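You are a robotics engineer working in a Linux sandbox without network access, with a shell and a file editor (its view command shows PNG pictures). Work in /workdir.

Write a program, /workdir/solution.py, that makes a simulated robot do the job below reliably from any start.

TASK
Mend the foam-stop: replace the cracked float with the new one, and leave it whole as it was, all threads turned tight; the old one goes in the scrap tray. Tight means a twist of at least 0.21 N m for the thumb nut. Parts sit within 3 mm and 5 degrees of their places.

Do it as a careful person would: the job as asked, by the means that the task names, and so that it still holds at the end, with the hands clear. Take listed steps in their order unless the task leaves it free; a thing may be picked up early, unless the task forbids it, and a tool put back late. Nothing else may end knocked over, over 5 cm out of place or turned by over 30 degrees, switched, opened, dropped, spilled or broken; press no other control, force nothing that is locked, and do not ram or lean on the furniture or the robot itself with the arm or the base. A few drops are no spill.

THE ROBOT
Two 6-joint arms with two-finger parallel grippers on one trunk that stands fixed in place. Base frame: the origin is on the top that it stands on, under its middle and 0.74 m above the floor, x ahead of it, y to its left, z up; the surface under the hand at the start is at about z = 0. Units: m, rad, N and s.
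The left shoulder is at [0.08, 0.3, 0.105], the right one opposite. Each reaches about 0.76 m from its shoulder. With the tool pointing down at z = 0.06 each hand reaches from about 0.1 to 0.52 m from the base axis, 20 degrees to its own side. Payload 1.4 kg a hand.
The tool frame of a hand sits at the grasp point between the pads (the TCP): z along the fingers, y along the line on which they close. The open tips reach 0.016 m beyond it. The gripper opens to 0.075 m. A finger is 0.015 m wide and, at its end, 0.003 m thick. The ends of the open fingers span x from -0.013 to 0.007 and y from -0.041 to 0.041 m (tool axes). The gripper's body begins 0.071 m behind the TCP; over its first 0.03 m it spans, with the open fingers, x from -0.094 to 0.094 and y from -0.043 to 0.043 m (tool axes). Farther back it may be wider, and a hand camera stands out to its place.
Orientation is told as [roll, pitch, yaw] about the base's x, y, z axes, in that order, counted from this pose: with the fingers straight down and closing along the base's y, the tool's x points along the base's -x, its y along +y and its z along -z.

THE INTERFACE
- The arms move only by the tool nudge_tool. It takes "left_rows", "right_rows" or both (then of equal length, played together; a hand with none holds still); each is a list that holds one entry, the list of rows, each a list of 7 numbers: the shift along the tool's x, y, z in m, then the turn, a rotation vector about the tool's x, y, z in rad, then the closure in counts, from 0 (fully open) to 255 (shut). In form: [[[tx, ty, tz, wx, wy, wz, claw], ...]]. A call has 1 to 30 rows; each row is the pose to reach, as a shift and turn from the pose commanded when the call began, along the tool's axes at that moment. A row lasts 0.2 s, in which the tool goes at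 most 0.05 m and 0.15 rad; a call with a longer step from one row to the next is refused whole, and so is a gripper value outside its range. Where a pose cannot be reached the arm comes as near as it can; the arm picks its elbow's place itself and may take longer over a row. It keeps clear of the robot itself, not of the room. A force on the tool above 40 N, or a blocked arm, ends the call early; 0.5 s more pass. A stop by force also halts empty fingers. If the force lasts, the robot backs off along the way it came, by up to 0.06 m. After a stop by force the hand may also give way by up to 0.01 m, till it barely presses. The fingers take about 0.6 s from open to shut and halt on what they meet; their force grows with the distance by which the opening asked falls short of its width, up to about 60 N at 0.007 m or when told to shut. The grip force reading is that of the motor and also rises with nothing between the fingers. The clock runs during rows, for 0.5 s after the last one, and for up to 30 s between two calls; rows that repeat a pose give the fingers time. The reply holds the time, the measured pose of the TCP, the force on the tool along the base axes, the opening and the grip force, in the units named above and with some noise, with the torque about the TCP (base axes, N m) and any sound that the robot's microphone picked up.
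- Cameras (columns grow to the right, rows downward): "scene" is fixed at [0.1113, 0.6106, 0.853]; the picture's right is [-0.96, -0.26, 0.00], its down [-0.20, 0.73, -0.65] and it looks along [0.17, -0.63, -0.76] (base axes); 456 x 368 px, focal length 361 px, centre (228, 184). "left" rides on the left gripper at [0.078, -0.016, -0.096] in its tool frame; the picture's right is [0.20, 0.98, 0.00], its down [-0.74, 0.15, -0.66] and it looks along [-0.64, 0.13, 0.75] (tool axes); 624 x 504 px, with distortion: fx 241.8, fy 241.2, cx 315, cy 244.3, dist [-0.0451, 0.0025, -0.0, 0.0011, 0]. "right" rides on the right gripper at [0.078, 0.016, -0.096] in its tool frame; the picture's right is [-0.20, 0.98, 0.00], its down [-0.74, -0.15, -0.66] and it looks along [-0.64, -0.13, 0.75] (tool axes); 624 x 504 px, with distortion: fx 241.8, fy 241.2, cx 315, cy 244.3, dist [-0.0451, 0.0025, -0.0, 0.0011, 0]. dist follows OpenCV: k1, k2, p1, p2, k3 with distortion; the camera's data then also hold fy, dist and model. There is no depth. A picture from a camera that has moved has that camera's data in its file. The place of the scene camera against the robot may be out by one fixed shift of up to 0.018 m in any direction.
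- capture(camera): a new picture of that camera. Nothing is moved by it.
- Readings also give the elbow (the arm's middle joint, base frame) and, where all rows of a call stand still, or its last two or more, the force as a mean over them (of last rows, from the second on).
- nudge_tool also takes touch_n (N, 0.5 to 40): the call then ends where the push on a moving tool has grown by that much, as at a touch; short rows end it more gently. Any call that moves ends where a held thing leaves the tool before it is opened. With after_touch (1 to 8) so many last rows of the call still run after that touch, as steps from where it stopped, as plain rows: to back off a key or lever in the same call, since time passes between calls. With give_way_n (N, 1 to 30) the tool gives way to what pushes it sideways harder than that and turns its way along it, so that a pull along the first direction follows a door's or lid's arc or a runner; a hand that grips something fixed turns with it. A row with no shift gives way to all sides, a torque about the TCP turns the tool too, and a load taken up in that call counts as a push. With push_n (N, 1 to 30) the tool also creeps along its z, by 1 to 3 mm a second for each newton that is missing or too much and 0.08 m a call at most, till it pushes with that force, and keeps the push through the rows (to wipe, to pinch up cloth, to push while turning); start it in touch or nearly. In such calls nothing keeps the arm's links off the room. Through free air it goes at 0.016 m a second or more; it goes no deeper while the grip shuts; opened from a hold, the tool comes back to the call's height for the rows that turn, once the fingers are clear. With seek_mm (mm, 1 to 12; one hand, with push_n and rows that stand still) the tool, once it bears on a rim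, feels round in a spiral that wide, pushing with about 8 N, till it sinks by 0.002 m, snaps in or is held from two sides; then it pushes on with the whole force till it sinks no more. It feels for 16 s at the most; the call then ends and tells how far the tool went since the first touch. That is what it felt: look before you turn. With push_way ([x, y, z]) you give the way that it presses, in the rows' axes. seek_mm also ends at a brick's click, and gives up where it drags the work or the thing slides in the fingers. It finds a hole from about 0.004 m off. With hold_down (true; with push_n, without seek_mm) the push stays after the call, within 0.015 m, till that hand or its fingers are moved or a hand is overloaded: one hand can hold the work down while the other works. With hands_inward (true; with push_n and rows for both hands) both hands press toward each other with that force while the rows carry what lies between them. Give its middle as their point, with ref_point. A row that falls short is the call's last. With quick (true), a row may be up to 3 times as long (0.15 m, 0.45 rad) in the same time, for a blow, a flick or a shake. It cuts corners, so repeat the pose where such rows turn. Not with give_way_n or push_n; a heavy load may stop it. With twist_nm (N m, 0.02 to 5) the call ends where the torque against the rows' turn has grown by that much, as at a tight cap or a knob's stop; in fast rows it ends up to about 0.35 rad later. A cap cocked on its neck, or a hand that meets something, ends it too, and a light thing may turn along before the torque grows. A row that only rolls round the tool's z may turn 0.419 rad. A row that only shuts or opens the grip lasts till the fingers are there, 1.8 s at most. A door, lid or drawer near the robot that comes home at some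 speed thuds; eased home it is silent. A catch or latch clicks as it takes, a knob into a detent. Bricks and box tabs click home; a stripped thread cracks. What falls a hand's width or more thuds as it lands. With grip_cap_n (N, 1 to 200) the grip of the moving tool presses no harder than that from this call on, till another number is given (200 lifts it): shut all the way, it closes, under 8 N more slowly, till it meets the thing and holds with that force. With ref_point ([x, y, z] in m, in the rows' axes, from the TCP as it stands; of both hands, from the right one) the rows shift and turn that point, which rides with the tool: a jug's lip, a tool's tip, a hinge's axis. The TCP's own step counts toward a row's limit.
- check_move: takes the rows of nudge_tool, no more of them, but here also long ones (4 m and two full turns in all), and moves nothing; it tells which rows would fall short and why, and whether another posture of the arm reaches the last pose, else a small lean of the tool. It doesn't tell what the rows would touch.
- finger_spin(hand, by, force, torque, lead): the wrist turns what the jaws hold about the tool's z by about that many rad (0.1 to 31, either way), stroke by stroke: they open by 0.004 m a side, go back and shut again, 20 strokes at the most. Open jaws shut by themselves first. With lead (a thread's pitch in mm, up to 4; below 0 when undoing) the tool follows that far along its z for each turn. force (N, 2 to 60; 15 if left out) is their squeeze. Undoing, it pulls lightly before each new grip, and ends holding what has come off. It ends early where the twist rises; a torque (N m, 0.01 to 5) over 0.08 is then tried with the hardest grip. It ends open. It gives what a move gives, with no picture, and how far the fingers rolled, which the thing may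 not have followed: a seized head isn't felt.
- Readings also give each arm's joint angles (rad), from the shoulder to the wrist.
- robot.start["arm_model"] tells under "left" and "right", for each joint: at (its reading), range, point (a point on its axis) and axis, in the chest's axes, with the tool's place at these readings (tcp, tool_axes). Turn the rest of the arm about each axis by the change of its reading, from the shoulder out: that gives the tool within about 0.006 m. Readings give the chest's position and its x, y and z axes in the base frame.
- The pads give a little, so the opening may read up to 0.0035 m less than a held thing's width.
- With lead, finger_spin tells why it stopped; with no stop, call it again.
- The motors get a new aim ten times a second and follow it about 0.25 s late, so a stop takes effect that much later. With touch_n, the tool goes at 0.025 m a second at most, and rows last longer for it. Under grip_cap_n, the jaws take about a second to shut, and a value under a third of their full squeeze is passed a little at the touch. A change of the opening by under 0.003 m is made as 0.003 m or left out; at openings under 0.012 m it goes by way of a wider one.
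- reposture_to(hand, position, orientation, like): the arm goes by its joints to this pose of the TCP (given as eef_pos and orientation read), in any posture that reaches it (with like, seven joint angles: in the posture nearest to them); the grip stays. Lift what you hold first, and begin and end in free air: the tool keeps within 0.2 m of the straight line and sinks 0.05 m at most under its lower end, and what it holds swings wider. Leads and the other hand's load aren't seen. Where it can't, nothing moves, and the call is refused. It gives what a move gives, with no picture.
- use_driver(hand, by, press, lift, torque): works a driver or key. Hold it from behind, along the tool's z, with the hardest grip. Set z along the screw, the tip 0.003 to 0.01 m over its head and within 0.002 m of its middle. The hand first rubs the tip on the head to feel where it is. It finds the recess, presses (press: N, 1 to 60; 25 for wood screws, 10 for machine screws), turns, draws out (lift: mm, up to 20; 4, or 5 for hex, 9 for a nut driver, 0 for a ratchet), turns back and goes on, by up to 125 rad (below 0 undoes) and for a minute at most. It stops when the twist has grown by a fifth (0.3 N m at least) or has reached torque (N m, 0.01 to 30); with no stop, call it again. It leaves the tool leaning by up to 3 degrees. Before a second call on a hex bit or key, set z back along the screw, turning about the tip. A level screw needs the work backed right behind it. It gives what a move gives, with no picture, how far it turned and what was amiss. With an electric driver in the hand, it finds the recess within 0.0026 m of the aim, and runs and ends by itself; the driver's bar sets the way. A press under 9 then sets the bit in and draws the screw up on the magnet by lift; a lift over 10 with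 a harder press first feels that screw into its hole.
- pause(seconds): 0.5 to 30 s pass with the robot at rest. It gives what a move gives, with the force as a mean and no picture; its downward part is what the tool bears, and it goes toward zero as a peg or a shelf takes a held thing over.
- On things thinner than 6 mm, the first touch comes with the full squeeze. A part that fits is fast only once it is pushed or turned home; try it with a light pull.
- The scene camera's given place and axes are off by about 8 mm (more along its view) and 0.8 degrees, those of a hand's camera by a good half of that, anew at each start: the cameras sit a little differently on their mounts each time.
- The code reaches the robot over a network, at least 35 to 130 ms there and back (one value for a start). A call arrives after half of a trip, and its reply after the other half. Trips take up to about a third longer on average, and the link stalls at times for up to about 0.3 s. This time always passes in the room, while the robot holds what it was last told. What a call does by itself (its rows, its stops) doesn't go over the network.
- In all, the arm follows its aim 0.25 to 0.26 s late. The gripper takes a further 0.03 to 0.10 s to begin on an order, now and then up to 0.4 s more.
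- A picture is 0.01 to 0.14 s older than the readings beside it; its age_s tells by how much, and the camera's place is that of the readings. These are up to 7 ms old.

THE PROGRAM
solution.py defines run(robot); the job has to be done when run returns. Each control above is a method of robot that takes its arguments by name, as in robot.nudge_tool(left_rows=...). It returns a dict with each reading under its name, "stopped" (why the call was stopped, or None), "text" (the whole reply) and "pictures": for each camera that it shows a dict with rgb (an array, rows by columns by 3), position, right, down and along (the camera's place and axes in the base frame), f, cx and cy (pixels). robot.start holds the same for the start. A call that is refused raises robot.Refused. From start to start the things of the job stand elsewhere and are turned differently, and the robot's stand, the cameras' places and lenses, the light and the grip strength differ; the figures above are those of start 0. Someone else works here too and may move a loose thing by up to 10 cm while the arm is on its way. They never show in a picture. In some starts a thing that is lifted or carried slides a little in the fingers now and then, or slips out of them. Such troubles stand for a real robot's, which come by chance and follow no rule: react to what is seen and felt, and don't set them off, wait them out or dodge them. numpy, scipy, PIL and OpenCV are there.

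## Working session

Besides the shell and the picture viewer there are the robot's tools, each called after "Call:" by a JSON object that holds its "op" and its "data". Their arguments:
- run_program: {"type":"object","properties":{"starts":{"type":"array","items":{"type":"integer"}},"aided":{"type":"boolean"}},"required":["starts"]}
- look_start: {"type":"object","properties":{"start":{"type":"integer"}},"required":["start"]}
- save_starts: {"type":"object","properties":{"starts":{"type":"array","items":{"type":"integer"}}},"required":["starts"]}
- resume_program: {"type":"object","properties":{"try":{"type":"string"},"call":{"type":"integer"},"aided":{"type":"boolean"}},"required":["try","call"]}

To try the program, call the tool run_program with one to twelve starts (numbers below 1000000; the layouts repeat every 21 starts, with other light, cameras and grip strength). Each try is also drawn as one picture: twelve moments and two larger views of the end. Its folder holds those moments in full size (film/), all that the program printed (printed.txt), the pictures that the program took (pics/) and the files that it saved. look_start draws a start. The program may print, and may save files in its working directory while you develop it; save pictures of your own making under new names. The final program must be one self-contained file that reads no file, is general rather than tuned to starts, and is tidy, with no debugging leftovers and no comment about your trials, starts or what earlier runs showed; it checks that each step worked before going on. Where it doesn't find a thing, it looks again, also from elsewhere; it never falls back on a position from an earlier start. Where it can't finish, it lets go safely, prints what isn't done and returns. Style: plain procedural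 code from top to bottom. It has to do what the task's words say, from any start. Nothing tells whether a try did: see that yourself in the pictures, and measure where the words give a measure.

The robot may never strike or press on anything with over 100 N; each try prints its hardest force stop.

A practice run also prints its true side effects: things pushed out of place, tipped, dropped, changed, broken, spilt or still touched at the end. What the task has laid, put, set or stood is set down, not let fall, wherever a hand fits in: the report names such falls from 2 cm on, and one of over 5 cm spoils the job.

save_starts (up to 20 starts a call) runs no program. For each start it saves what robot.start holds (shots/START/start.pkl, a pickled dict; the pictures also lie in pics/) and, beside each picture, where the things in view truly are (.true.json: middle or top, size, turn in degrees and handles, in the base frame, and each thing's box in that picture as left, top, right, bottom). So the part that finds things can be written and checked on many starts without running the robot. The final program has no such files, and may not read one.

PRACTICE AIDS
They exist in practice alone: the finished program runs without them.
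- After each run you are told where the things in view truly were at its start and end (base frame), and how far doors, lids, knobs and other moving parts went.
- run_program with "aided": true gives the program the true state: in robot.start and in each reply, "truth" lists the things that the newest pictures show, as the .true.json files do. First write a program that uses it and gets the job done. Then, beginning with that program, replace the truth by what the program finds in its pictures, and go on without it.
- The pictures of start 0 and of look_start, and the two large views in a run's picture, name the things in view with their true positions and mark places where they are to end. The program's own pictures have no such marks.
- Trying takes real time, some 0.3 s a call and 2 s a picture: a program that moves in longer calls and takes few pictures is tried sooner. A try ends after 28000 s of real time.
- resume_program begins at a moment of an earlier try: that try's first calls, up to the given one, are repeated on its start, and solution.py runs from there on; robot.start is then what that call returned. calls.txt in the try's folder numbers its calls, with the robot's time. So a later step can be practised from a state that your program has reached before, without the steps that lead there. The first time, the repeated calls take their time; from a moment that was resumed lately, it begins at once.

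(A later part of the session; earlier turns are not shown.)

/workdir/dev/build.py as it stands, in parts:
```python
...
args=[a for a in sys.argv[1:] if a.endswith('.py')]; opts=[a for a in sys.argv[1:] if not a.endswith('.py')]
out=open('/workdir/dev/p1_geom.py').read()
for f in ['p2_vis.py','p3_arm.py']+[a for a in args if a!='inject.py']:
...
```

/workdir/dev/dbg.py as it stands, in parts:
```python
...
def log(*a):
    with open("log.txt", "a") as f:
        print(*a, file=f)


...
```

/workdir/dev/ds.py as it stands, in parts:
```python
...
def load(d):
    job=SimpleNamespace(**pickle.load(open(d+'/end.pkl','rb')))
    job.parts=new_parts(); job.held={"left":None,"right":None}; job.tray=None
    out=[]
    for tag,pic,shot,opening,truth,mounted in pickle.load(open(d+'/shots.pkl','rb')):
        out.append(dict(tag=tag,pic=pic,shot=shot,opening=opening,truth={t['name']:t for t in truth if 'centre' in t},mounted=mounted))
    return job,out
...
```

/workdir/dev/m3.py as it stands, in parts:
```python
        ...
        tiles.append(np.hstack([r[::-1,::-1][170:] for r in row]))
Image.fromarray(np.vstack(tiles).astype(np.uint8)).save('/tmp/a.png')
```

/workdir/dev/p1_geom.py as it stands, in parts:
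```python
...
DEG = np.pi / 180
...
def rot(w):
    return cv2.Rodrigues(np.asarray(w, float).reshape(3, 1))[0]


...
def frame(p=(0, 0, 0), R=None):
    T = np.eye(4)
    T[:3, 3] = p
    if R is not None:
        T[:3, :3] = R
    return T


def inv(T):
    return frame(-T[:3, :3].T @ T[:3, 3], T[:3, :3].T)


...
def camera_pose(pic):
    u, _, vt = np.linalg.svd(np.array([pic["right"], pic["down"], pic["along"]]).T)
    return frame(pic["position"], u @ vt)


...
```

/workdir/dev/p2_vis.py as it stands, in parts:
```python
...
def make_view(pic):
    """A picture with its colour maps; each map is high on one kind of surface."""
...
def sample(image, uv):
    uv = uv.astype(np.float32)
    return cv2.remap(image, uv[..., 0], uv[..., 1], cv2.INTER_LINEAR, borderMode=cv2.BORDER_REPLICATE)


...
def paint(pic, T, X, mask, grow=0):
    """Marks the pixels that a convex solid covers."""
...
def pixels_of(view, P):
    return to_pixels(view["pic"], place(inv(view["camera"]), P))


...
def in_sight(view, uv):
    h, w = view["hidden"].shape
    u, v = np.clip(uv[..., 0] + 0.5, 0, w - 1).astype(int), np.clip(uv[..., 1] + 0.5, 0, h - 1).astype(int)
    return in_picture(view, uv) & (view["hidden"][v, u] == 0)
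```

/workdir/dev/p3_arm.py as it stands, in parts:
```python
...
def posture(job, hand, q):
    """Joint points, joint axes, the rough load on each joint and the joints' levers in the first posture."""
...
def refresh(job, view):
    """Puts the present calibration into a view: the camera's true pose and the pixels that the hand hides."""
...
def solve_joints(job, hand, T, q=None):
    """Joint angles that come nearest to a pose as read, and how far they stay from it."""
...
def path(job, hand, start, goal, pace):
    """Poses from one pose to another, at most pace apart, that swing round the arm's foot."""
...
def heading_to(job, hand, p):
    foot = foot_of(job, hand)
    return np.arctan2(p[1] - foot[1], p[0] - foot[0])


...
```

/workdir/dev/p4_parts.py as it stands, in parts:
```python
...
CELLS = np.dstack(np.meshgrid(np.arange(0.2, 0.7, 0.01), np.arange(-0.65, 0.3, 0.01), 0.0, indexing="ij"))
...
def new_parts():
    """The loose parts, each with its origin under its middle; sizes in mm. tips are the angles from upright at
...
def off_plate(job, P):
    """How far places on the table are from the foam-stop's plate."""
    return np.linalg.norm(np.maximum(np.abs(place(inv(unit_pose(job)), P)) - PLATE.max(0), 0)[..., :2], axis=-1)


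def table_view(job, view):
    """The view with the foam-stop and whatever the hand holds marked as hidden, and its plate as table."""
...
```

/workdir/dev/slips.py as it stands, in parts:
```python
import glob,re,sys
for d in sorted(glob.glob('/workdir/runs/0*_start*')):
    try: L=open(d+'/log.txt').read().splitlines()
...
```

```bash
cd /workdir/dev; cat > ds3.py <<'E'
# calibration-phase views of all logged runs, with true leaflet
import sys,glob,pickle,json,os,re
sys.path.insert(0,'/workdir/dev')
from p5_job import *
import p2_vis,p3_arm,p4_parts,p5_job
for m in (p2_vis,p3_arm,p4_parts,p5_job):
    for n in ('log','dbg','state','tr','truth','extra'): setattr(m,n,lambda *a,**k:None)
    m.FITS=[]
def truth0(start):
    n=2000+(start-2000)%21; T={}
    for c in ('scene','right','left'):
        for t in json.load(open('/workdir/shots/%d/pics/000_%s.true.json'%(n,c)))['things']:
            if 'centre' in t: T[t['name']]=t
    return T
def leaflet_of(start):
    L=truth0(start)['leaflet']; T=frame([*L['centre'][:2],0],rot([0,0,L['yaw']*DEG]))
    return T
LEAF=np.array([[x,y,z] for x in (-.21,.21) for y,z in ((-.0965,0),(.0965,0),(.0965,.265))])
def load_pic(f):
    pic=json.load(open(f.replace('.png','.json'))); pic['rgb']=cv2.imread(f)[...,::-1].copy(); return pic
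def runs():
    seen={}
    for d in sorted(glob.glob('/workdir/runs/0*_start*')):
        if int(os.path.basename(d)[:3])>=20 and os.path.exists(d+'/remove_thumb_nut.pkl'): seen[int(d.split('start')[-1])]=d
    return sorted(seen.items())
def job_of(d,name='remove_thumb_nut'):
    j=SimpleNamespace(**pickle.load(open(d+'/'+name+'.pkl','rb'))); parts=new_parts()
    for p,q in zip(parts,j.parts): p.pose,p.mounted=q.pose,q.mounted
    j.parts=parts; return j
def cal_views(d,j):
    shots={id(s[0]):s[0] for s in j.sightings}.values(); out=[]
    for f in sorted(glob.glob(d+'/pics/*_right.png')+glob.glob(d+'/pics/*_left.png'))[2:16]:
        pos=json.load(open(f.replace('.png','.json')))['position']
        for s in shots:
            if np.abs((s['read']@s['mount'])[:3,3]-pos).max()<2e-5:
                v=make_view(load_pic(f)); v['shot']=s; v['opening']=0.075; v['file']=f; out.append(refresh(j,v)); break
    return out
E
cat > w3.py <<'E'
from ds3 import *
for start,d in runs():
    j=job_of(d); L=leaflet_of(start); W=[];B=[]
    for v in cal_views(d,j):
        uv=pixels_of(v,CELLS); seen=in_sight(table_view(j,v),uv)&(off_plate(j,CELLS)>0.01); tan=sample(v['maps']['tan'],uv)
        m=paint(v['pic'],inv(v['camera'])@L,LEAF,np.zeros_like(v['hidden']))
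        inn=sample(cv2.erode(m,np.ones((15,15),np.uint8)).astype(np.float32),uv)>.5
        out=sample(cv2.dilate(m,np.ones((15,15),np.uint8)).astype(np.float32),uv)<.5
        ref=np.percentile(tan[seen],80)
        W.append(np.c_[tan[seen&inn],0*tan[seen&inn]+ref]); B.append(np.c_[tan[seen&out&(CELLS[...,0]<.5)&(CELLS[...,1]<0.1)&(CELLS[...,1]>-.55)],0*tan[seen&out&(CELLS[...,0]<.5)&(CELLS[...,1]<0.1)&(CELLS[...,1]>-.55)]+ref])
    W=np.concatenate(W);B=np.concatenate(B)
    print(start,'n',len(W),len(B),'ref %.2f'%np.median(B[:,1]),'leaf',np.percentile(W[:,0],[25,50,75,90]).round(2),'wood',np.percentile(B[:,0],[3,10,50,90]).round(2),'ratio %.2f %.2f'%(np.percentile(W[:,0]/W[:,1],75),np.percentile(B[:,0]/B[:,1],10)),'diff %.2f %.2f'%(np.percentile(W[:,1]-W[:,0],25),np.percentile(B[:,1]-B[:,0],90)))
E
OMP_NUM_THREADS=1 python3 w3.py
```

```text
0 n 5618 10075 ref 0.79 leaf [0.26 0.28 0.34 0.4 ] wood [0.52 0.61 0.75 0.99] ratio 0.42 0.78 diff 0.44 0.18
1 n 9044 8355 ref 0.82 leaf [0.21 0.24 0.28 0.37] wood [0.59 0.62 0.78 1.12] ratio 0.37 0.78 diff 0.48 0.19
2 n 8741 8089 ref 0.90 leaf [0.36 0.37 0.47 0.54] wood [0.58 0.67 0.92 1.27] ratio 0.52 0.73 diff 0.41 0.25
3 n 8155 8868 ref 0.90 leaf [0.19 0.36 0.42 0.49] wood [0.55 0.64 0.86 1.14] ratio 0.48 0.73 diff 0.45 0.24
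4 n 9555 9104 ref 0.71 leaf [0.11 0.24 0.31 0.38] wood [0.47 0.53 0.68 0.92] ratio 0.42 0.79 diff 0.41 0.15
5 n 7930 10537 ref 0.93 leaf [0.29 0.33 0.39 0.45] wood [0.6  0.66 0.88 1.16] ratio 0.43 0.72 diff 0.49 0.25
6 n 8460 10270 ref 0.78 leaf [0.23 0.32 0.39 0.5 ] wood [0.43 0.53 0.8  1.16] ratio 0.49 0.68 diff 0.40 0.26
7 n 7069 9358 ref 0.92 leaf [0.24 0.29 0.36 0.47] wood [0.49 0.56 0.83 1.19] ratio 0.41 0.62 diff 0.50 0.35
8 n 10013 7608 ref 0.75 leaf [0.18 0.28 0.3  0.37] wood [0.56 0.61 0.74 1.06] ratio 0.41 0.80 diff 0.43 0.16
9 n 6093 9652 ref 0.73 leaf [0.2  0.24 0.28 0.36] wood [0.48 0.55 0.71 1.  ] ratio 0.37 0.77 diff 0.46 0.18
10 n 8421 9409 ref 0.87 leaf [0.28 0.34 0.43 0.53] wood [0.56 0.65 0.84 1.21] ratio 0.51 0.75 diff 0.42 0.22
11 n 4267 10519 ref 0.83 leaf [0.26 0.28 0.37 0.44] wood [0.51 0.58 0.74 1.06] ratio 0.44 0.72 diff 0.46 0.23
12 n 9453 9706 ref 0.92 leaf [0.27 0.31 0.42 0.49] wood [0.55 0.62 0.87 1.22] ratio 0.47 0.70 diff 0.44 0.27
13 n 11672 7669 ref 0.76 leaf [0.29 0.3  0.34 0.39] wood [0.49 0.55 0.73 1.06] ratio 0.48 0.76 diff 0.36 0.19
14 n 4822 9892 ref 0.83 leaf [0.26 0.32 0.4  0.49] wood [0.55 0.62 0.87 1.14] ratio 0.42 0.76 diff 0.50 0.21
15 n 7895 9001 ref 0.89 leaf [0.28 0.36 0.41 0.46] wood [0.59 0.65 0.84 1.12] ratio 0.48 0.74 diff 0.45 0.23
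16 n 13197 4982 ref 0.72 leaf [0.26 0.3  0.32 0.4 ] wood [0.57 0.61 0.78 1.13] ratio 0.47 0.83 diff 0.34 0.14
17 n 15797 6913 ref 0.67 leaf [0.24 0.25 0.31 0.41] wood [0.52 0.59 0.72 1.08] ratio 0.44 0.85 diff 0.35 0.11
18 n 6242 9168 ref 0.75 leaf [0.19 0.25 0.31 0.37] wood [0.46 0.55 0.68 0.9 ] ratio 0.41 0.75 diff 0.44 0.19
19 n 6940 9513 ref 0.75 leaf [0.23 0.3  0.43 0.55] wood [0.54 0.6  0.79 1.25] ratio 0.46 0.80 diff 0.43 0.19
20 n 7398 9255 ref 0.80 leaf [0.21 0.26 0.32 0.41] wood [0.54 0.61 0.75 1.02] ratio 0.41 0.77 diff 0.45 0.18
22 n 8572 7791 ref 0.79 leaf [0.23 0.25 0.29 0.36] wood [0.56 0.61 0.76 1.06] ratio 0.39 0.78 diff 0.45 0.18
23 n 8428 8208 ref 0.80 leaf [0.17 0.24 0.28 0.33] wood [0.55 0.6  0.76 1.09] ratio 0.36 0.75 diff 0.48 0.21
24 n 8111 8761 ref 0.88 leaf [0.26 0.31 0.38 0.45] wood [0.51 0.59 0.84 1.15] ratio 0.45 0.69 diff 0.44 0.27
25 n 9656 9262 ref 0.76 leaf [0.22 0.24 0.3  0.38] wood [0.57 0.61 0.74 1.03] ratio 0.38 0.82 diff 0.44 0.14
26 n 7271 9676 ref 0.78 leaf [0.14 0.16 0.2  0.26] wood [0.44 0.5  0.76 1.08] ratio 0.27 0.65 diff 0.51 0.27
27 n 7348 9160 ref 0.74 leaf [0.27 0.31 0.36 0.41] wood [0.51 0.58 0.73 1.04] ratio 0.48 0.77 diff 0.38 0.18
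28 n 7099 9236 ref 0.77 leaf [0.2  0.23 0.26 0.32] wood [0.47 0.54 0.69 0.94] ratio 0.36 0.72 diff 0.46 0.22
29 n 10444 7656 ref 0.71 leaf [0.25 0.28 0.34 0.38] wood [0.5  0.55 0.7  1.  ] ratio 0.46 0.77 diff 0.38 0.17
30 n 6494 10723 ref 0.79 leaf [0.21 0.29 0.37 0.44] wood [0.46 0.54 0.74 0.96] ratio 0.46 0.72 diff 0.42 0.21
31 n 7480 8740 ref 0.87 leaf [0.34 0.37 0.52 0.6 ] wood [0.52 0.64 0.85 1.26] ratio 0.58 0.72 diff 0.36 0.26
32 n 5230 12822 ref 0.86 leaf [0.35 0.38 0.47 0.55] wood [0.58 0.66 0.8  1.1 ] ratio 0.52 0.76 diff 0.42 0.21
33 n 8302 8884 ref 0.95 leaf [0.32 0.37 0.44 0.5 ] wood [0.61 0.69 0.89 1.21] ratio 0.48 0.73 diff 0.47 0.25
34 n 10193 7087 ref 0.70 leaf [0.22 0.24 0.27 0.32] wood [0.46 0.52 0.69 1.07] ratio 0.42 0.74 diff 0.37 0.19
35 n 5028 10726 ref 0.84 leaf [0.22 0.32 0.41 0.52] wood [0.59 0.64 0.78 1.22] ratio 0.49 0.76 diff 0.43 0.20
36 n 7897 8727 ref 1.01 leaf [0.37 0.42 0.5  0.61] wood [0.57 0.64 0.99 1.39] ratio 0.52 0.65 diff 0.43 0.36
37 n 13116 4954 ref 0.70 leaf [0.26 0.28 0.35 0.44] wood [0.53 0.57 0.75 1.14] ratio 0.48 0.78 diff 0.31 0.18
1003 n 13468 5181 ref 0.75 leaf [0.4  0.42 0.48 0.6 ] wood [0.47 0.55 0.73 1.28] ratio 0.69 0.71 diff 0.21 0.23
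1004 n 12838 5661 ref 0.80 leaf [0.31 0.33 0.4  0.51] wood [0.63 0.67 0.82 1.23] ratio 0.50 0.86 diff 0.36 0.11
1006 n 6482 9447 ref 0.65 leaf [0.22 0.24 0.3  0.35] wood [0.46 0.53 0.65 0.92] ratio 0.44 0.78 diff 0.36 0.15
```

```bash
cd /workdir/dev; cat > w4.py <<'E'
from ds3 import *
D={}
for start,d in runs():
    j=job_of(d); L=leaflet_of(start); out=[]
    for v in cal_views(d,j):
        uv=pixels_of(v,CELLS); seen=in_sight(table_view(j,v),uv)&(off_plate(j,CELLS)>0.01)
        rgb=sample(cv2.GaussianBlur(v['pic']['rgb'].astype(np.float32),(0,0),0.8),uv)
        m=paint(v['pic'],inv(v['camera'])@L,LEAF,np.zeros_like(v['hidden']))
        inn=sample(cv2.erode(m,np.ones((15,15),np.uint8)).astype(np.float32),uv)>.5
        o=sample(cv2.dilate(m,np.ones((15,15),np.uint8)).astype(np.float32),uv)<.5
        out.append(dict(hand=v['shot']['hand'],rgb=rgb,seen=seen,inn=inn,out=o))
    D[start]=out
pickle.dump(D,open('/tmp/cells.pkl','wb'))
E
OMP_NUM_THREADS=1 python3 w4.py; cat > w5.py <<'E'
from ds3 import *
D=pickle.load(open('/tmp/cells.pkl','rb')); ims=[]
reg=(CELLS[...,0]<.5)&(CELLS[...,1]<0.1)&(CELLS[...,1]>-.55)
for s in (1003,31,36,26,7,37,1004,0):
    im=np.full((380,380,3),255,np.uint8)
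    for v in D[s]:
        if v['hand']!='right': continue
        for m,c in ((v['seen']&v['out']&reg,(0,120,220)),(v['seen']&v['inn'],(200,0,0))):
            for r,g,b in v['rgb'][m][::2]:
                cv2.circle(im,(int(r*1.48),int(379-(np.log((r+8)/(b+8))+.2)*200)),0,c,-1)
    for t in (0,.5,1): cv2.line(im,(0,int(379-(t+.2)*200)),(380,int(379-(t+.2)*200)),(0,0,0),1)
    cv2.putText(im,str(s),(5,15),0,.5,(0,0,0)); im[:,0]=0; ims.append(im)
cv2.imwrite('/tmp/a.png',np.vstack([np.hstack(ims[:4]),np.hstack(ims[4:])]))
E
python3 w5.py
```

```text
(no output)
```

View /tmp/a.png

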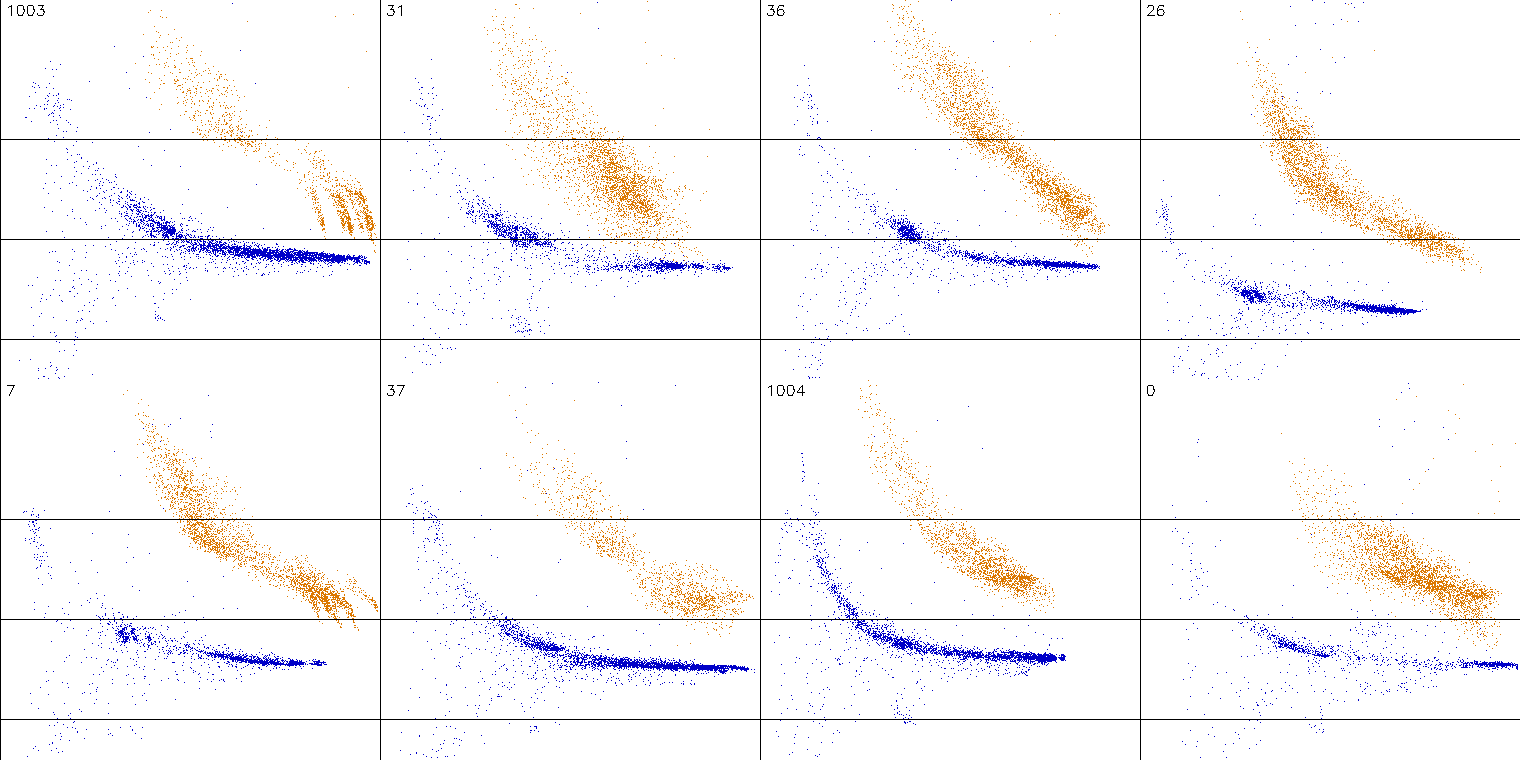

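```bash
cd /workdir/dev; cat > w6.py <<'E'
from ds3 import *
D=pickle.load(open('/tmp/cells.pkl','rb'))
reg=(CELLS[...,0]<.5)&(CELLS[...,1]<0.1)&(CELLS[...,1]>-.55)
F={'tan':lambda r,g,b:np.log((r+8)/(b+8)),'r-b':lambda r,g,b:r-b,'c500':lambda r,g,b:(r-b)/(r+500),'c200':lambda r,g,b:(r-b)/(r+200),'c80':lambda r,g,b:(r-b)/(r+80),
 'g-b':lambda r,g,b:g-b,'gb200':lambda r,g,b:(g-b)/(g+200),'gb80':lambda r,g,b:(g-b)/(g+80),'rg-b':lambda r,g,b:(r+g)/2-b,'rgb200':lambda r,g,b:((r+g)/2-b)/(r+200)}
for name,f in F.items():
  for pc in (80,90):
    lo=[];hi=[];lod=[];hid=[]
    for s,vs in D.items():
        W=[];B=[]
        for v in vs:
            x=f(*np.moveaxis(v['rgb'],-1,0)); ref=np.percentile(x[v['seen']],pc)
            W.append(np.c_[x[v['seen']&v['inn']]/ref]); B.append(np.c_[x[v['seen']&v['out']&reg]/ref])
        lo.append(np.percentile(np.concatenate(W),88)); hi.append(np.percentile(np.concatenate(B),10))
    print(name,pc,'leaf88',np.sort(lo)[[0,20,-3,-2,-1]].round(2),'wood10',np.sort(hi)[[0,1,2,20]].round(2))
E
OMP_NUM_THREADS=1 python3 w6.py
```

```text
tan 80 leaf88 [0.33 0.53 0.63 0.67 0.82] wood10 [0.62 0.65 0.65 0.76]
tan 90 leaf88 [0.25 0.45 0.52 0.57 0.61] wood10 [0.51 0.51 0.53 0.63]
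r-b 80 leaf88 [0.35 0.6  0.71 0.72 0.75] wood10 [0.79 0.8  0.8  0.85]
r-b 90 leaf88 [0.34 0.57 0.67 0.68 0.71] wood10 [0.76 0.76 0.76 0.81]
c500 80 leaf88 [0.34 0.57 0.66 0.67 0.72] wood10 [0.83 0.84 0.84 0.9 ]
c500 90 leaf88 [0.33 0.54 0.63 0.64 0.68] wood10 [0.79 0.79 0.8  0.86]
c200 80 leaf88 [0.33 0.54 0.62 0.63 0.71] wood10 [0.82 0.85 0.86 0.9 ]
c200 90 leaf88 [0.32 0.51 0.6  0.6  0.65] wood10 [0.78 0.8  0.81 0.86]
c80 80 leaf88 [0.34 0.54 0.61 0.62 0.74] wood10 [0.81 0.81 0.82 0.87]
c80 90 leaf88 [0.31 0.5  0.57 0.58 0.65] wood10 [0.74 0.75 0.76 0.82]
g-b 80 leaf88 [0.39 0.59 0.7  0.7  0.75] wood10 [0.83 0.83 0.83 0.88]
g-b 90 leaf88 [0.37 0.56 0.67 0.67 0.7 ] wood10 [0.79 0.79 0.79 0.85]
gb200 80 leaf88 [0.34 0.5  0.58 0.58 0.71] wood10 [0.81 0.81 0.82 0.88]
gb200 90 leaf88 [0.32 0.48 0.54 0.56 0.62] wood10 [0.74 0.74 0.77 0.83]
gb80 80 leaf88 [0.34 0.5  0.58 0.59 0.73] wood10 [0.74 0.75 0.76 0.84]
gb80 90 leaf88 [0.3  0.46 0.53 0.55 0.62] wood10 [0.67 0.68 0.68 0.78]
rg-b 80 leaf88 [0.37 0.6  0.69 0.71 0.76] wood10 [0.81 0.81 0.82 0.86]
rg-b 90 leaf88 [0.35 0.57 0.66 0.67 0.71] wood10 [0.77 0.78 0.78 0.83]
rgb200 80 leaf88 [0.34 0.53 0.61 0.62 0.72] wood10 [0.84 0.84 0.85 0.9 ]
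rgb200 90 leaf88 [0.33 0.51 0.59 0.59 0.64] wood10 [0.79 0.79 0.8  0.85]
```

```bash
cd /workdir/dev; cat >> ds3.py <<'E'
def any_view(j,f,opening=0.075):
    hand='left' if 'left' in os.path.basename(f) else 'right'
    m=[s[0] for s in j.sightings if s[0]['hand']==hand][0]['mount']
    pic=load_pic(f); read=camera_pose(pic)@inv(m)
    h=heading_to(j,hand,read[:3,3]); best=None
    for q0 in ([h,.45,1.3,1.3,1.5,0],[h,.2,1.9,.9,1.57,0]):
        q,sh=solve_joints(j,hand,read,np.array(q0))
        if best is None or sh<best[1]: best=q,sh
    v=make_view(pic); v['shot']=dict(hand=hand,read=read,mount=m,stance=posture(j,hand,best[0])); v['opening']=opening; v['file']=f
    return refresh(j,v)
def captures(d):
    ts=[float(l.split()[1]) for l in open(d+'/calls.txt') if 'capture' in l]
    fs=[f for f in sorted(glob.glob(d+'/pics/*.png')) if not os.path.basename(f).startswith('000')]
    return list(zip(ts,fs)) if len(ts)==len(fs) else []
def all_runs():
    return [(int(d.split('start')[-1]),d) for d in sorted(glob.glob('/workdir/runs/0*_start*')) if int(os.path.basename(d)[:3])>=20 and os.path.exists(d+'/remove_thumb_nut.pkl')]
E
cat > w7.py <<'E'
from ds3 import *
out=[]
for start,d in all_runs():
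    L=open(d+'/log.txt').read().splitlines(); cs=captures(d)
    if not cs: print('skip',d); continue
    j=job_of(d)
    for i,l in enumerate(L):
        m=re.match(r't=(\d+) PUT (.*?) \[(.*?)\]',l)
        if m and 'bare' in L[i+1]:
            f=next(f for t,f in cs if t>int(m[1])+0.6); p=np.array(m[3].split(),float)/1000
            part=next(q for q in j.parts if q.name==m[2])
            out.append((start,d,f,p,part.name,[float(x) for x in L[i+1].split(']')[1].split()]))
pickle.dump(out,open('/tmp/bare.pkl','wb')); print(len(out))
for o in out:
    if o[5][1]<0.975: print(o[2][14:],o[3],o[4],np.round(o[5],2))
E
OMP_NUM_THREADS=1 python3 w7.py
```

```text
167
020_start16/pics/1023_right.png [ 0.25729 -0.42789  0.     ] cover [0.64 0.89 0.   0.33]
020_start16/pics/1031_right.png [ 0.24051 -0.48021  0.     ] cover [0.68 0.93 0.   0.25]
022_start3/pics/336_left.png [0.30393 0.03544 0.     ] thumb nut [1.   0.96 0.   0.  ]
024_start13/pics/236_right.png [ 0.28709 -0.36082  0.     ] cover [0.81 0.92 0.   0.27]
024_start13/pics/246_right.png [ 0.1776  -0.50352  0.     ] cover [0.85 0.94 0.   0.19]
024_start13/pics/251_right.png [ 0.31475 -0.31335  0.     ] cover [0.78 0.83 0.   0.28]
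032_start25/pics/243_right.png [ 0.3136  -0.32655  0.     ] chamber [0. 0. 0. 0.]
034_start36/pics/238_right.png [ 0.35137 -0.25385  0.     ] chamber [0.22 0.97 0.   0.4 ]
034_start36/pics/281_right.png [ 0.39316 -0.33502  0.     ] chamber [0.69 0.94 0.   0.5 ]
034_start36/pics/288_right.png [ 0.39454 -0.28247  0.     ] chamber [0.7  0.88 0.   0.5 ]
034_start37/pics/136_right.png [ 0.26342 -0.4176   0.     ] cover [0.71 0.91 0.   0.39]
042_start1003/pics/138_right.png [ 0.26342 -0.4174   0.     ] cover [0.66 0.93 0.   0.46]
042_start1003/pics/155_right.png [ 0.30731 -0.46057  0.     ] cover [0.7  0.94 0.   0.28]
042_start1003/pics/160_right.png [ 0.30242 -0.3787   0.     ] cover [0.77 0.89 0.   0.4 ]
```

```bash
cd /workdir/dev; cat > w8.py <<'E'
from ds3 import *
def new_wood(pic):
    soft=cv2.GaussianBlur(pic['rgb'].astype(np.float32),(0,0),0.8); r,g,b=soft[...,0],soft[...,1],soft[...,2]
    warm=np.log((r+8)/(g+8)); yellow=np.log((g+8)/(b+8))-2*warm
    wood=(warm>0.15)&(warm<0.5)&(np.abs(yellow)<0.4)&(r>65)
    brown=(r-b)/(r+200); return brown/np.percentile(brown[wood],90)
out=pickle.load(open('/tmp/bare.pkl','rb')); ims=[]
for start,d,f,p,name,vals in out:
    if 0<vals[1]<0.945 and len(ims)<8 and not f.endswith(('246_right.png','1031_right.png')):
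        j=job_of(d); v=any_view(j,f,0.055); a=np.linspace(0,6.3,40)
        uv=pixels_of(v,p+0.045*np.c_[np.cos(a),np.sin(a),0*a])
        im=v['pic']['rgb'][...,::-1].copy(); w=np.uint8(v['maps']['wood']*255)[...,None].repeat(3,2); x=new_wood(v['pic'])
        n=np.uint8(np.dstack([x>.7,x>.6,x>.5]))*255
        for k in (im,w,n): cv2.polylines(k,[np.int32(uv)],True,(0,255,0),1)
        ims.append(np.vstack([k[40:300,150:500] for k in (im,w,n)]))
cv2.imwrite('/tmp/a.png',cv2.resize(np.vstack([np.hstack(ims[:4]),np.hstack(ims[4:8])]),None,fx=.8,fy=.8,interpolation=cv2.INTER_AREA))
E
OMP_NUM_THREADS=1 python3 w8.py
```

```text
(no output)
```

View /tmp/a.png

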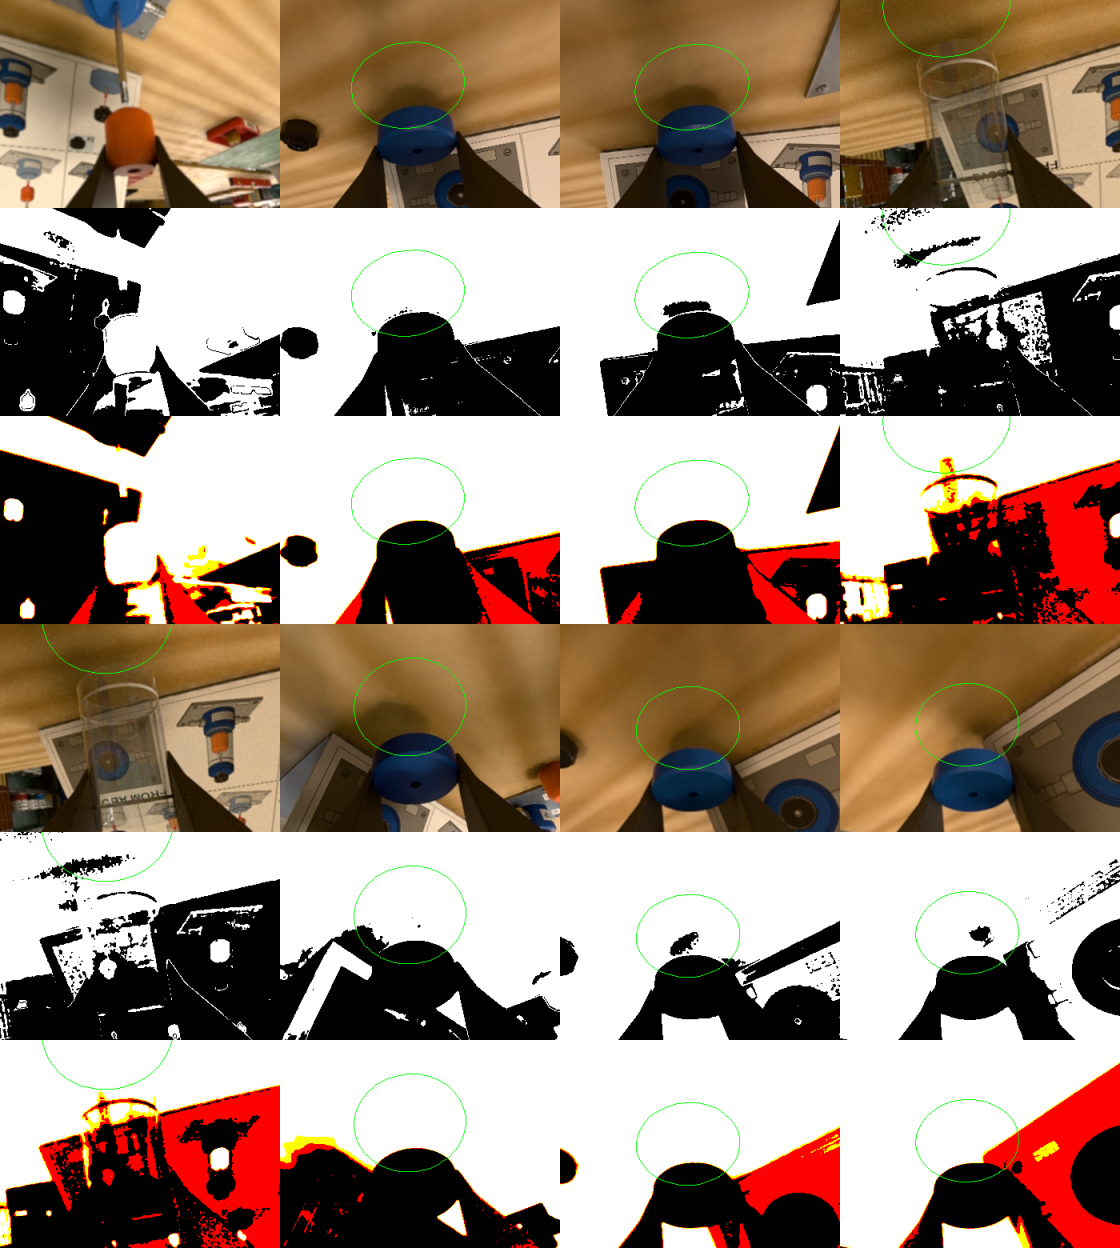

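```bash
cd /workdir/dev; wc -l p*.py; cat p2_vis.py
```

```text
  117 p1_geom.py
  221 p2_vis.py
  302 p3_arm.py
  338 p4_parts.py
  885 p5_job.py
 1863 total
from p1_geom import *
# ---- cut


# Fitting outlines to pictures

def make_view(pic):
    """A picture with its colour maps; each map is high on one kind of surface."""
    rgb = pic["rgb"].astype(np.float32)
    soft = cv2.GaussianBlur(rgb, (0, 0), 0.8)
    r, g, b = soft[..., 0], soft[..., 1], soft[..., 2]
    cool = (b - r) / (b + r + 12)
    red = (r - g) / (r + g + 12)
    light = np.log(soft.max(2) + 12)
    warm = np.log((r + 8) / (g + 8))
    yellow = np.log((g + 8) / (b + 8)) - 2 * warm
    wood = (warm > 0.15) & (warm < 0.5) & (np.abs(yellow) < 0.4) & (r > 65)
    lit = r > 65
    if wood.any():
        warm, yellow = warm - np.median(warm[wood]), yellow - np.median(yellow[wood])
        lit |= r > 0.42 * np.median(r[wood])
    maps = {
        "blue": np.clip((cool - 0.02) / 0.3, 0, 1),
        "steel": np.clip((cool + 0.5) / 0.4, 0, 1) * np.clip((0.3 - cool) / 0.1, 0, 1),
        "red": np.clip((red - 0.22) / 0.16, 0, 1),
        "ochre": np.clip(yellow / 0.55, 0, 1) * (warm > -0.05) * (warm < 0.3) * (r > 40),
        "dark": np.clip((5.0 - light) / 1.0, 0, 1),
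        "wood": (((warm > -0.11) & (np.abs(yellow) < 0.5) | (red > 0.3)) & lit).astype(np.float32),
        "tan": np.log((r + 8) / (b + 8)),
        "bore": -1.5 * light,
        "light": light,
        "white": 2.5 * np.log(cv2.GaussianBlur(rgb[..., 2], (0, 0), 1.0) + 20),
    }
    return {"pic": pic, "rgb": cv2.GaussianBlur(rgb, (0, 0), 0.6), "maps": maps}


def sample(image, uv):
    uv = uv.astype(np.float32)
    return cv2.remap(image, uv[..., 0], uv[..., 1], cv2.INTER_LINEAR, borderMode=cv2.BORDER_REPLICATE)


def outline(pic, T, X, spacing=2.5):
    """Points of a convex solid along its outline in the picture, their pixels and outward normals."""
    P = place(T, X)
    if P[:, 2].min() < 0.01:
        return np.zeros((0, 3)), np.zeros((0, 2)), np.zeros((0, 2))
    xy = P[:, :2] / P[:, 2:] * pic["f"]
    a = cv2.convexHull(xy.astype(np.float32), returnPoints=False).ravel()
    b = np.roll(a, -1)
    length = np.linalg.norm(xy[b] - xy[a], axis=1) + 1e-9
    ends = np.cumsum(length)
    s = np.arange(0.5, ends[-1], max(spacing, ends[-1] / 400))
    k = np.searchsorted(ends, s)
    share = 1 - (ends[k] - s) / length[k]
    za, zb = P[a[k], 2], P[b[k], 2]
    share = share * za / (share * za + (1 - share) * zb)
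    along = X[b[k]] - X[a[k]]
    points = X[a[k]] + along * share[:, None]
    uv = to_pixels(pic, place(T, points))
    t = to_pixels(pic, place(T, points + along * 0.01)) - uv
    normals = np.c_[t[:, 1], -t[:, 0]] / (np.linalg.norm(t, axis=1)[:, None] + 1e-12)
    return points, uv, normals


def near_half(pic, T, X):
    """Points on the near side of a ring, their pixels and normals."""
    eye = inv(T)[:2, 3] - X[:, :2]
    near = (X[:, :2] * eye).sum(1) > 0.25 * np.linalg.norm(X[:, :2], axis=1) * np.linalg.norm(eye, axis=1)
    uv = to_pixels(pic, place(T, X))
    t = np.roll(uv, -1, 0) - np.roll(uv, 1, 0)
    normals = np.c_[t[:, 1], -t[:, 0]] / (np.linalg.norm(t, axis=1)[:, None] + 1e-12)
    return X[near], uv[near], normals[near]


def paint(pic, T, X, mask, grow=0):
    """Marks the pixels that a convex solid covers."""
    P = place(T, X)
    P[:, 2] = np.maximum(P[:, 2], 0.011)
    uv = outline(pic, np.eye(4), P, 4)[1]
    if len(uv) > 2:
        poly = np.round(np.clip(uv, -3000, 3000) * 8).astype(np.int32)
        cv2.fillPoly(mask, [poly], 1, shift=3)
        if grow:
            cv2.polylines(mask, [poly], True, 1, 2 * grow + 1, shift=3)
    return mask


def facing_eye(T, X):
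    """How squarely the end face that bears this circle is turned to the camera, from -1 to 1."""
    return unit(inv(T)[:3, 3] - X.mean(0))[2] * np.sign(X[0, 2] - 0.001)


def visible_edges(view, T, shapes):
    """Outline points of the shapes; each solid is hidden by the view's cover, by the later ones and by those of its
    own colour. A bore is a circle on an end face, and white is a painted ring."""
    pic, cover, found = view["pic"], view["hidden"].copy(), []
    for k, (X, colour) in reversed(list(enumerate(shapes))):
        solid = colour not in ("white", "bore")
        if colour and (solid or colour == "white" or facing_eye(T, X) > 0.1):
            points, uv, normals = (near_half if colour == "white" else outline)(pic, T, X)
            hidden = cover
            for Y in [Y for Y, other in shapes[:k] if solid and other == colour]:
                hidden = paint(pic, T, Y, hidden.copy(), 1)
            ok = in_sight({"hidden": hidden}, uv)
            if ok.any():
                found.append((colour, points[ok], uv[ok], normals[ok]))
        if solid:
            paint(pic, T, X, cover, 2)
    return found


def contrast(view, colour, uv, n):
    """How much the picture looks like that edge, or like a white line, at these pixels."""
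    m = view["maps"][colour]
    inner, outer = sample(m, uv - 3 * n), sample(m, uv + 3 * n)
    if colour == "white":
        return np.clip(sample(m, uv) - np.maximum(inner, outer), -0.1, 0.6)
    return np.clip(inner - outer, -1, 1)


def best_shift(view, T, shapes, reach):
    """The shift in pixels at which the outlines lie best on edges of their colours, and its score."""
    grid = np.arange(-reach, reach + 1, 2.0)
    shifts = np.stack(np.meshgrid(grid, grid), -1).reshape(-1, 1, 2)
    score = np.zeros(len(shifts))
    for colour, _, uv, n in visible_edges(view, T, shapes):
        score += contrast(view, colour, shifts + uv, n).mean(1) * np.sqrt(len(uv))
    return shifts[np.argmax(score), 0], score.max()


def find_edges(view, colour, uv, normals, reach):
    """For each point, the distance along its normal to the edge of that colour, and how clear it is."""
    s = np.arange(-reach - 3, reach + 3.01, 0.5)
    line = uv[:, None] + s[None, :, None] * normals[:, None]
    rgb, m = sample(view["rgb"], line), sample(view["maps"][colour], line)
    if colour == "white":
        before, here, after = m[:, 5:-7], m[:, 6:-6], m[:, 7:-5]
        strength = np.clip(here - np.maximum(m[:, :-12], m[:, 12:]), 0, 1)
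    else:
        change = np.linalg.norm(rgb[:, 2:] - rgb[:, :-2], axis=2)
        before, here, after = change[:, 4:-6], change[:, 5:-5], change[:, 6:-4]
        strength = np.clip(m[:, 2:-10] - m[:, 10:-2], 0, 1) * here / (here + (2 if colour == "bore" else 6))
    s = s[6:-6]
    score = ((here >= before) & (here > after)) * strength * np.exp(-0.7 * (s / reach) ** 2)
    i, k = np.arange(len(uv)), np.argmax(score, 1)
    a, b, c = before[i, k], here[i, k], after[i, k]
    return s[k] + 0.25 * np.clip((a - c) / (a - 2 * b + c - 1e-6), -1, 1), np.clip(score[i, k] / 0.3 - 0.2, 0, 1)


def fit_pose(view, shapes, guess, spread, seek=0, start=None):
    """Fits the outlines of shapes to the picture. Poses are in the camera's frame, spread is the doubt about the
    guess along its own axes (six deviations or a covariance) and seek how many pixels it may be off."""
    pic = view["pic"]
    spread = np.asarray(spread, float)
    prior = np.diag(spread ** -2.0) if spread.ndim == 1 else np.linalg.inv(spread)
    T = guess.copy() if start is None else start.copy()
    shift = best_shift(view, T, shapes, seek)[0] if seek else None
    result = {"T": T, "info": np.zeros((6, 6)), "pull": np.zeros(6), "share": 0.0, "count": 0, "lines": []}
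    for reach in ([0] if seek else []) + [7, 5, 4, 3, 2.5, 2.5]:
        edges = visible_edges(view, T, shapes)
        if sum(len(e[1]) for e in edges) < 12:
            return result
        X, uv, n = (np.concatenate([e[k] for e in edges]) for k in (1, 2, 3))
        if reach:
            offset, clear = np.concatenate([find_edges(view, e[0], e[2], e[3], reach) for e in edges], 1)
        else:
            offset, clear = n @ shift, np.full(len(n), 0.2)
        J = np.stack([((to_pixels(pic, place(T @ step(d), X)) - uv) * n).sum(1) for d in np.eye(6) * 1e-5], 1) / 1e-5
        d, home = np.zeros(6), gap(T, guess)
        for _ in range(5):
            miss = offset - J @ d
            w = clear / (1 + (miss / (0.15 * reach ** 1.5 if reach else 20)) ** 2) ** 1.5
            info = J.T @ (J * w[:, None])
            d = np.linalg.solve(info + prior, J.T @ (w * offset) + prior @ home)
        T = T @ step(d)
    miss = offset - J @ d
    good = (np.abs(miss) < 1.0) & (clear > 0.2)
    lines = np.split(good, np.cumsum([len(e[1]) for e in edges])[:-1])[::-1]
    result.update(T=T, info=info, pull=J.T @ (w * miss), share=good.mean(), count=int(good.sum()), lines=lines)
    result["dbg"] = (uv + n * offset[:, None], good, miss, X)
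    return result


def blobs(view, colour, least, level=0.55):
    """Outlines and areas of the patches of one colour, the largest first."""
    mask = ((view["maps"][colour] > level) & (view["hidden"] == 0)).astype(np.uint8)
    mask = cv2.morphologyEx(mask, cv2.MORPH_OPEN, np.ones((3, 3), np.uint8))
    hulls = [cv2.convexHull(c) for c in cv2.findContours(mask, cv2.RETR_EXTERNAL, cv2.CHAIN_APPROX_SIMPLE)[0]]
    found = [(h[:, 0].astype(float), cv2.contourArea(h)) for h in hulls]
    return sorted((b for b in found if b[1] >= least), key=lambda b: -b[1])


def middle(hull):
    m = cv2.moments(hull.astype(np.float32))
    return np.array([m["m10"], m["m01"]]) / m["m00"]


def at_height(view, uv, z):
    """Where the rays through these pixels reach height z; rays that never do end far away."""
    eye, rays = view["camera"][:3, 3], to_rays(view["pic"], uv) @ view["camera"][:3, :3].T
    return eye + rays * ((eye[2] - z) / np.maximum(-rays[:, 2], 1e-3))[:, None]


def pixels_of(view, P):
    return to_pixels(view["pic"], place(inv(view["camera"]), P))


def seen_area(view, T, X):
    uv = outline(view["pic"], inv(view["camera"]) @ T, X, 4)[1]
    return cv2.contourArea(uv.astype(np.float32)) if len(uv) > 2 else 0.0


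def in_picture(view, uv):
    h, w = view["hidden"].shape
    return (uv[..., 0] > 4) & (uv[..., 0] < w - 5) & (uv[..., 1] > 4) & (uv[..., 1] < h - 5)


def in_sight(view, uv):
    h, w = view["hidden"].shape
    u, v = np.clip(uv[..., 0] + 0.5, 0, w - 1).astype(int), np.clip(uv[..., 1] + 0.5, 0, h - 1).astype(int)
    return in_picture(view, uv) & (view["hidden"][v, u] == 0)
```

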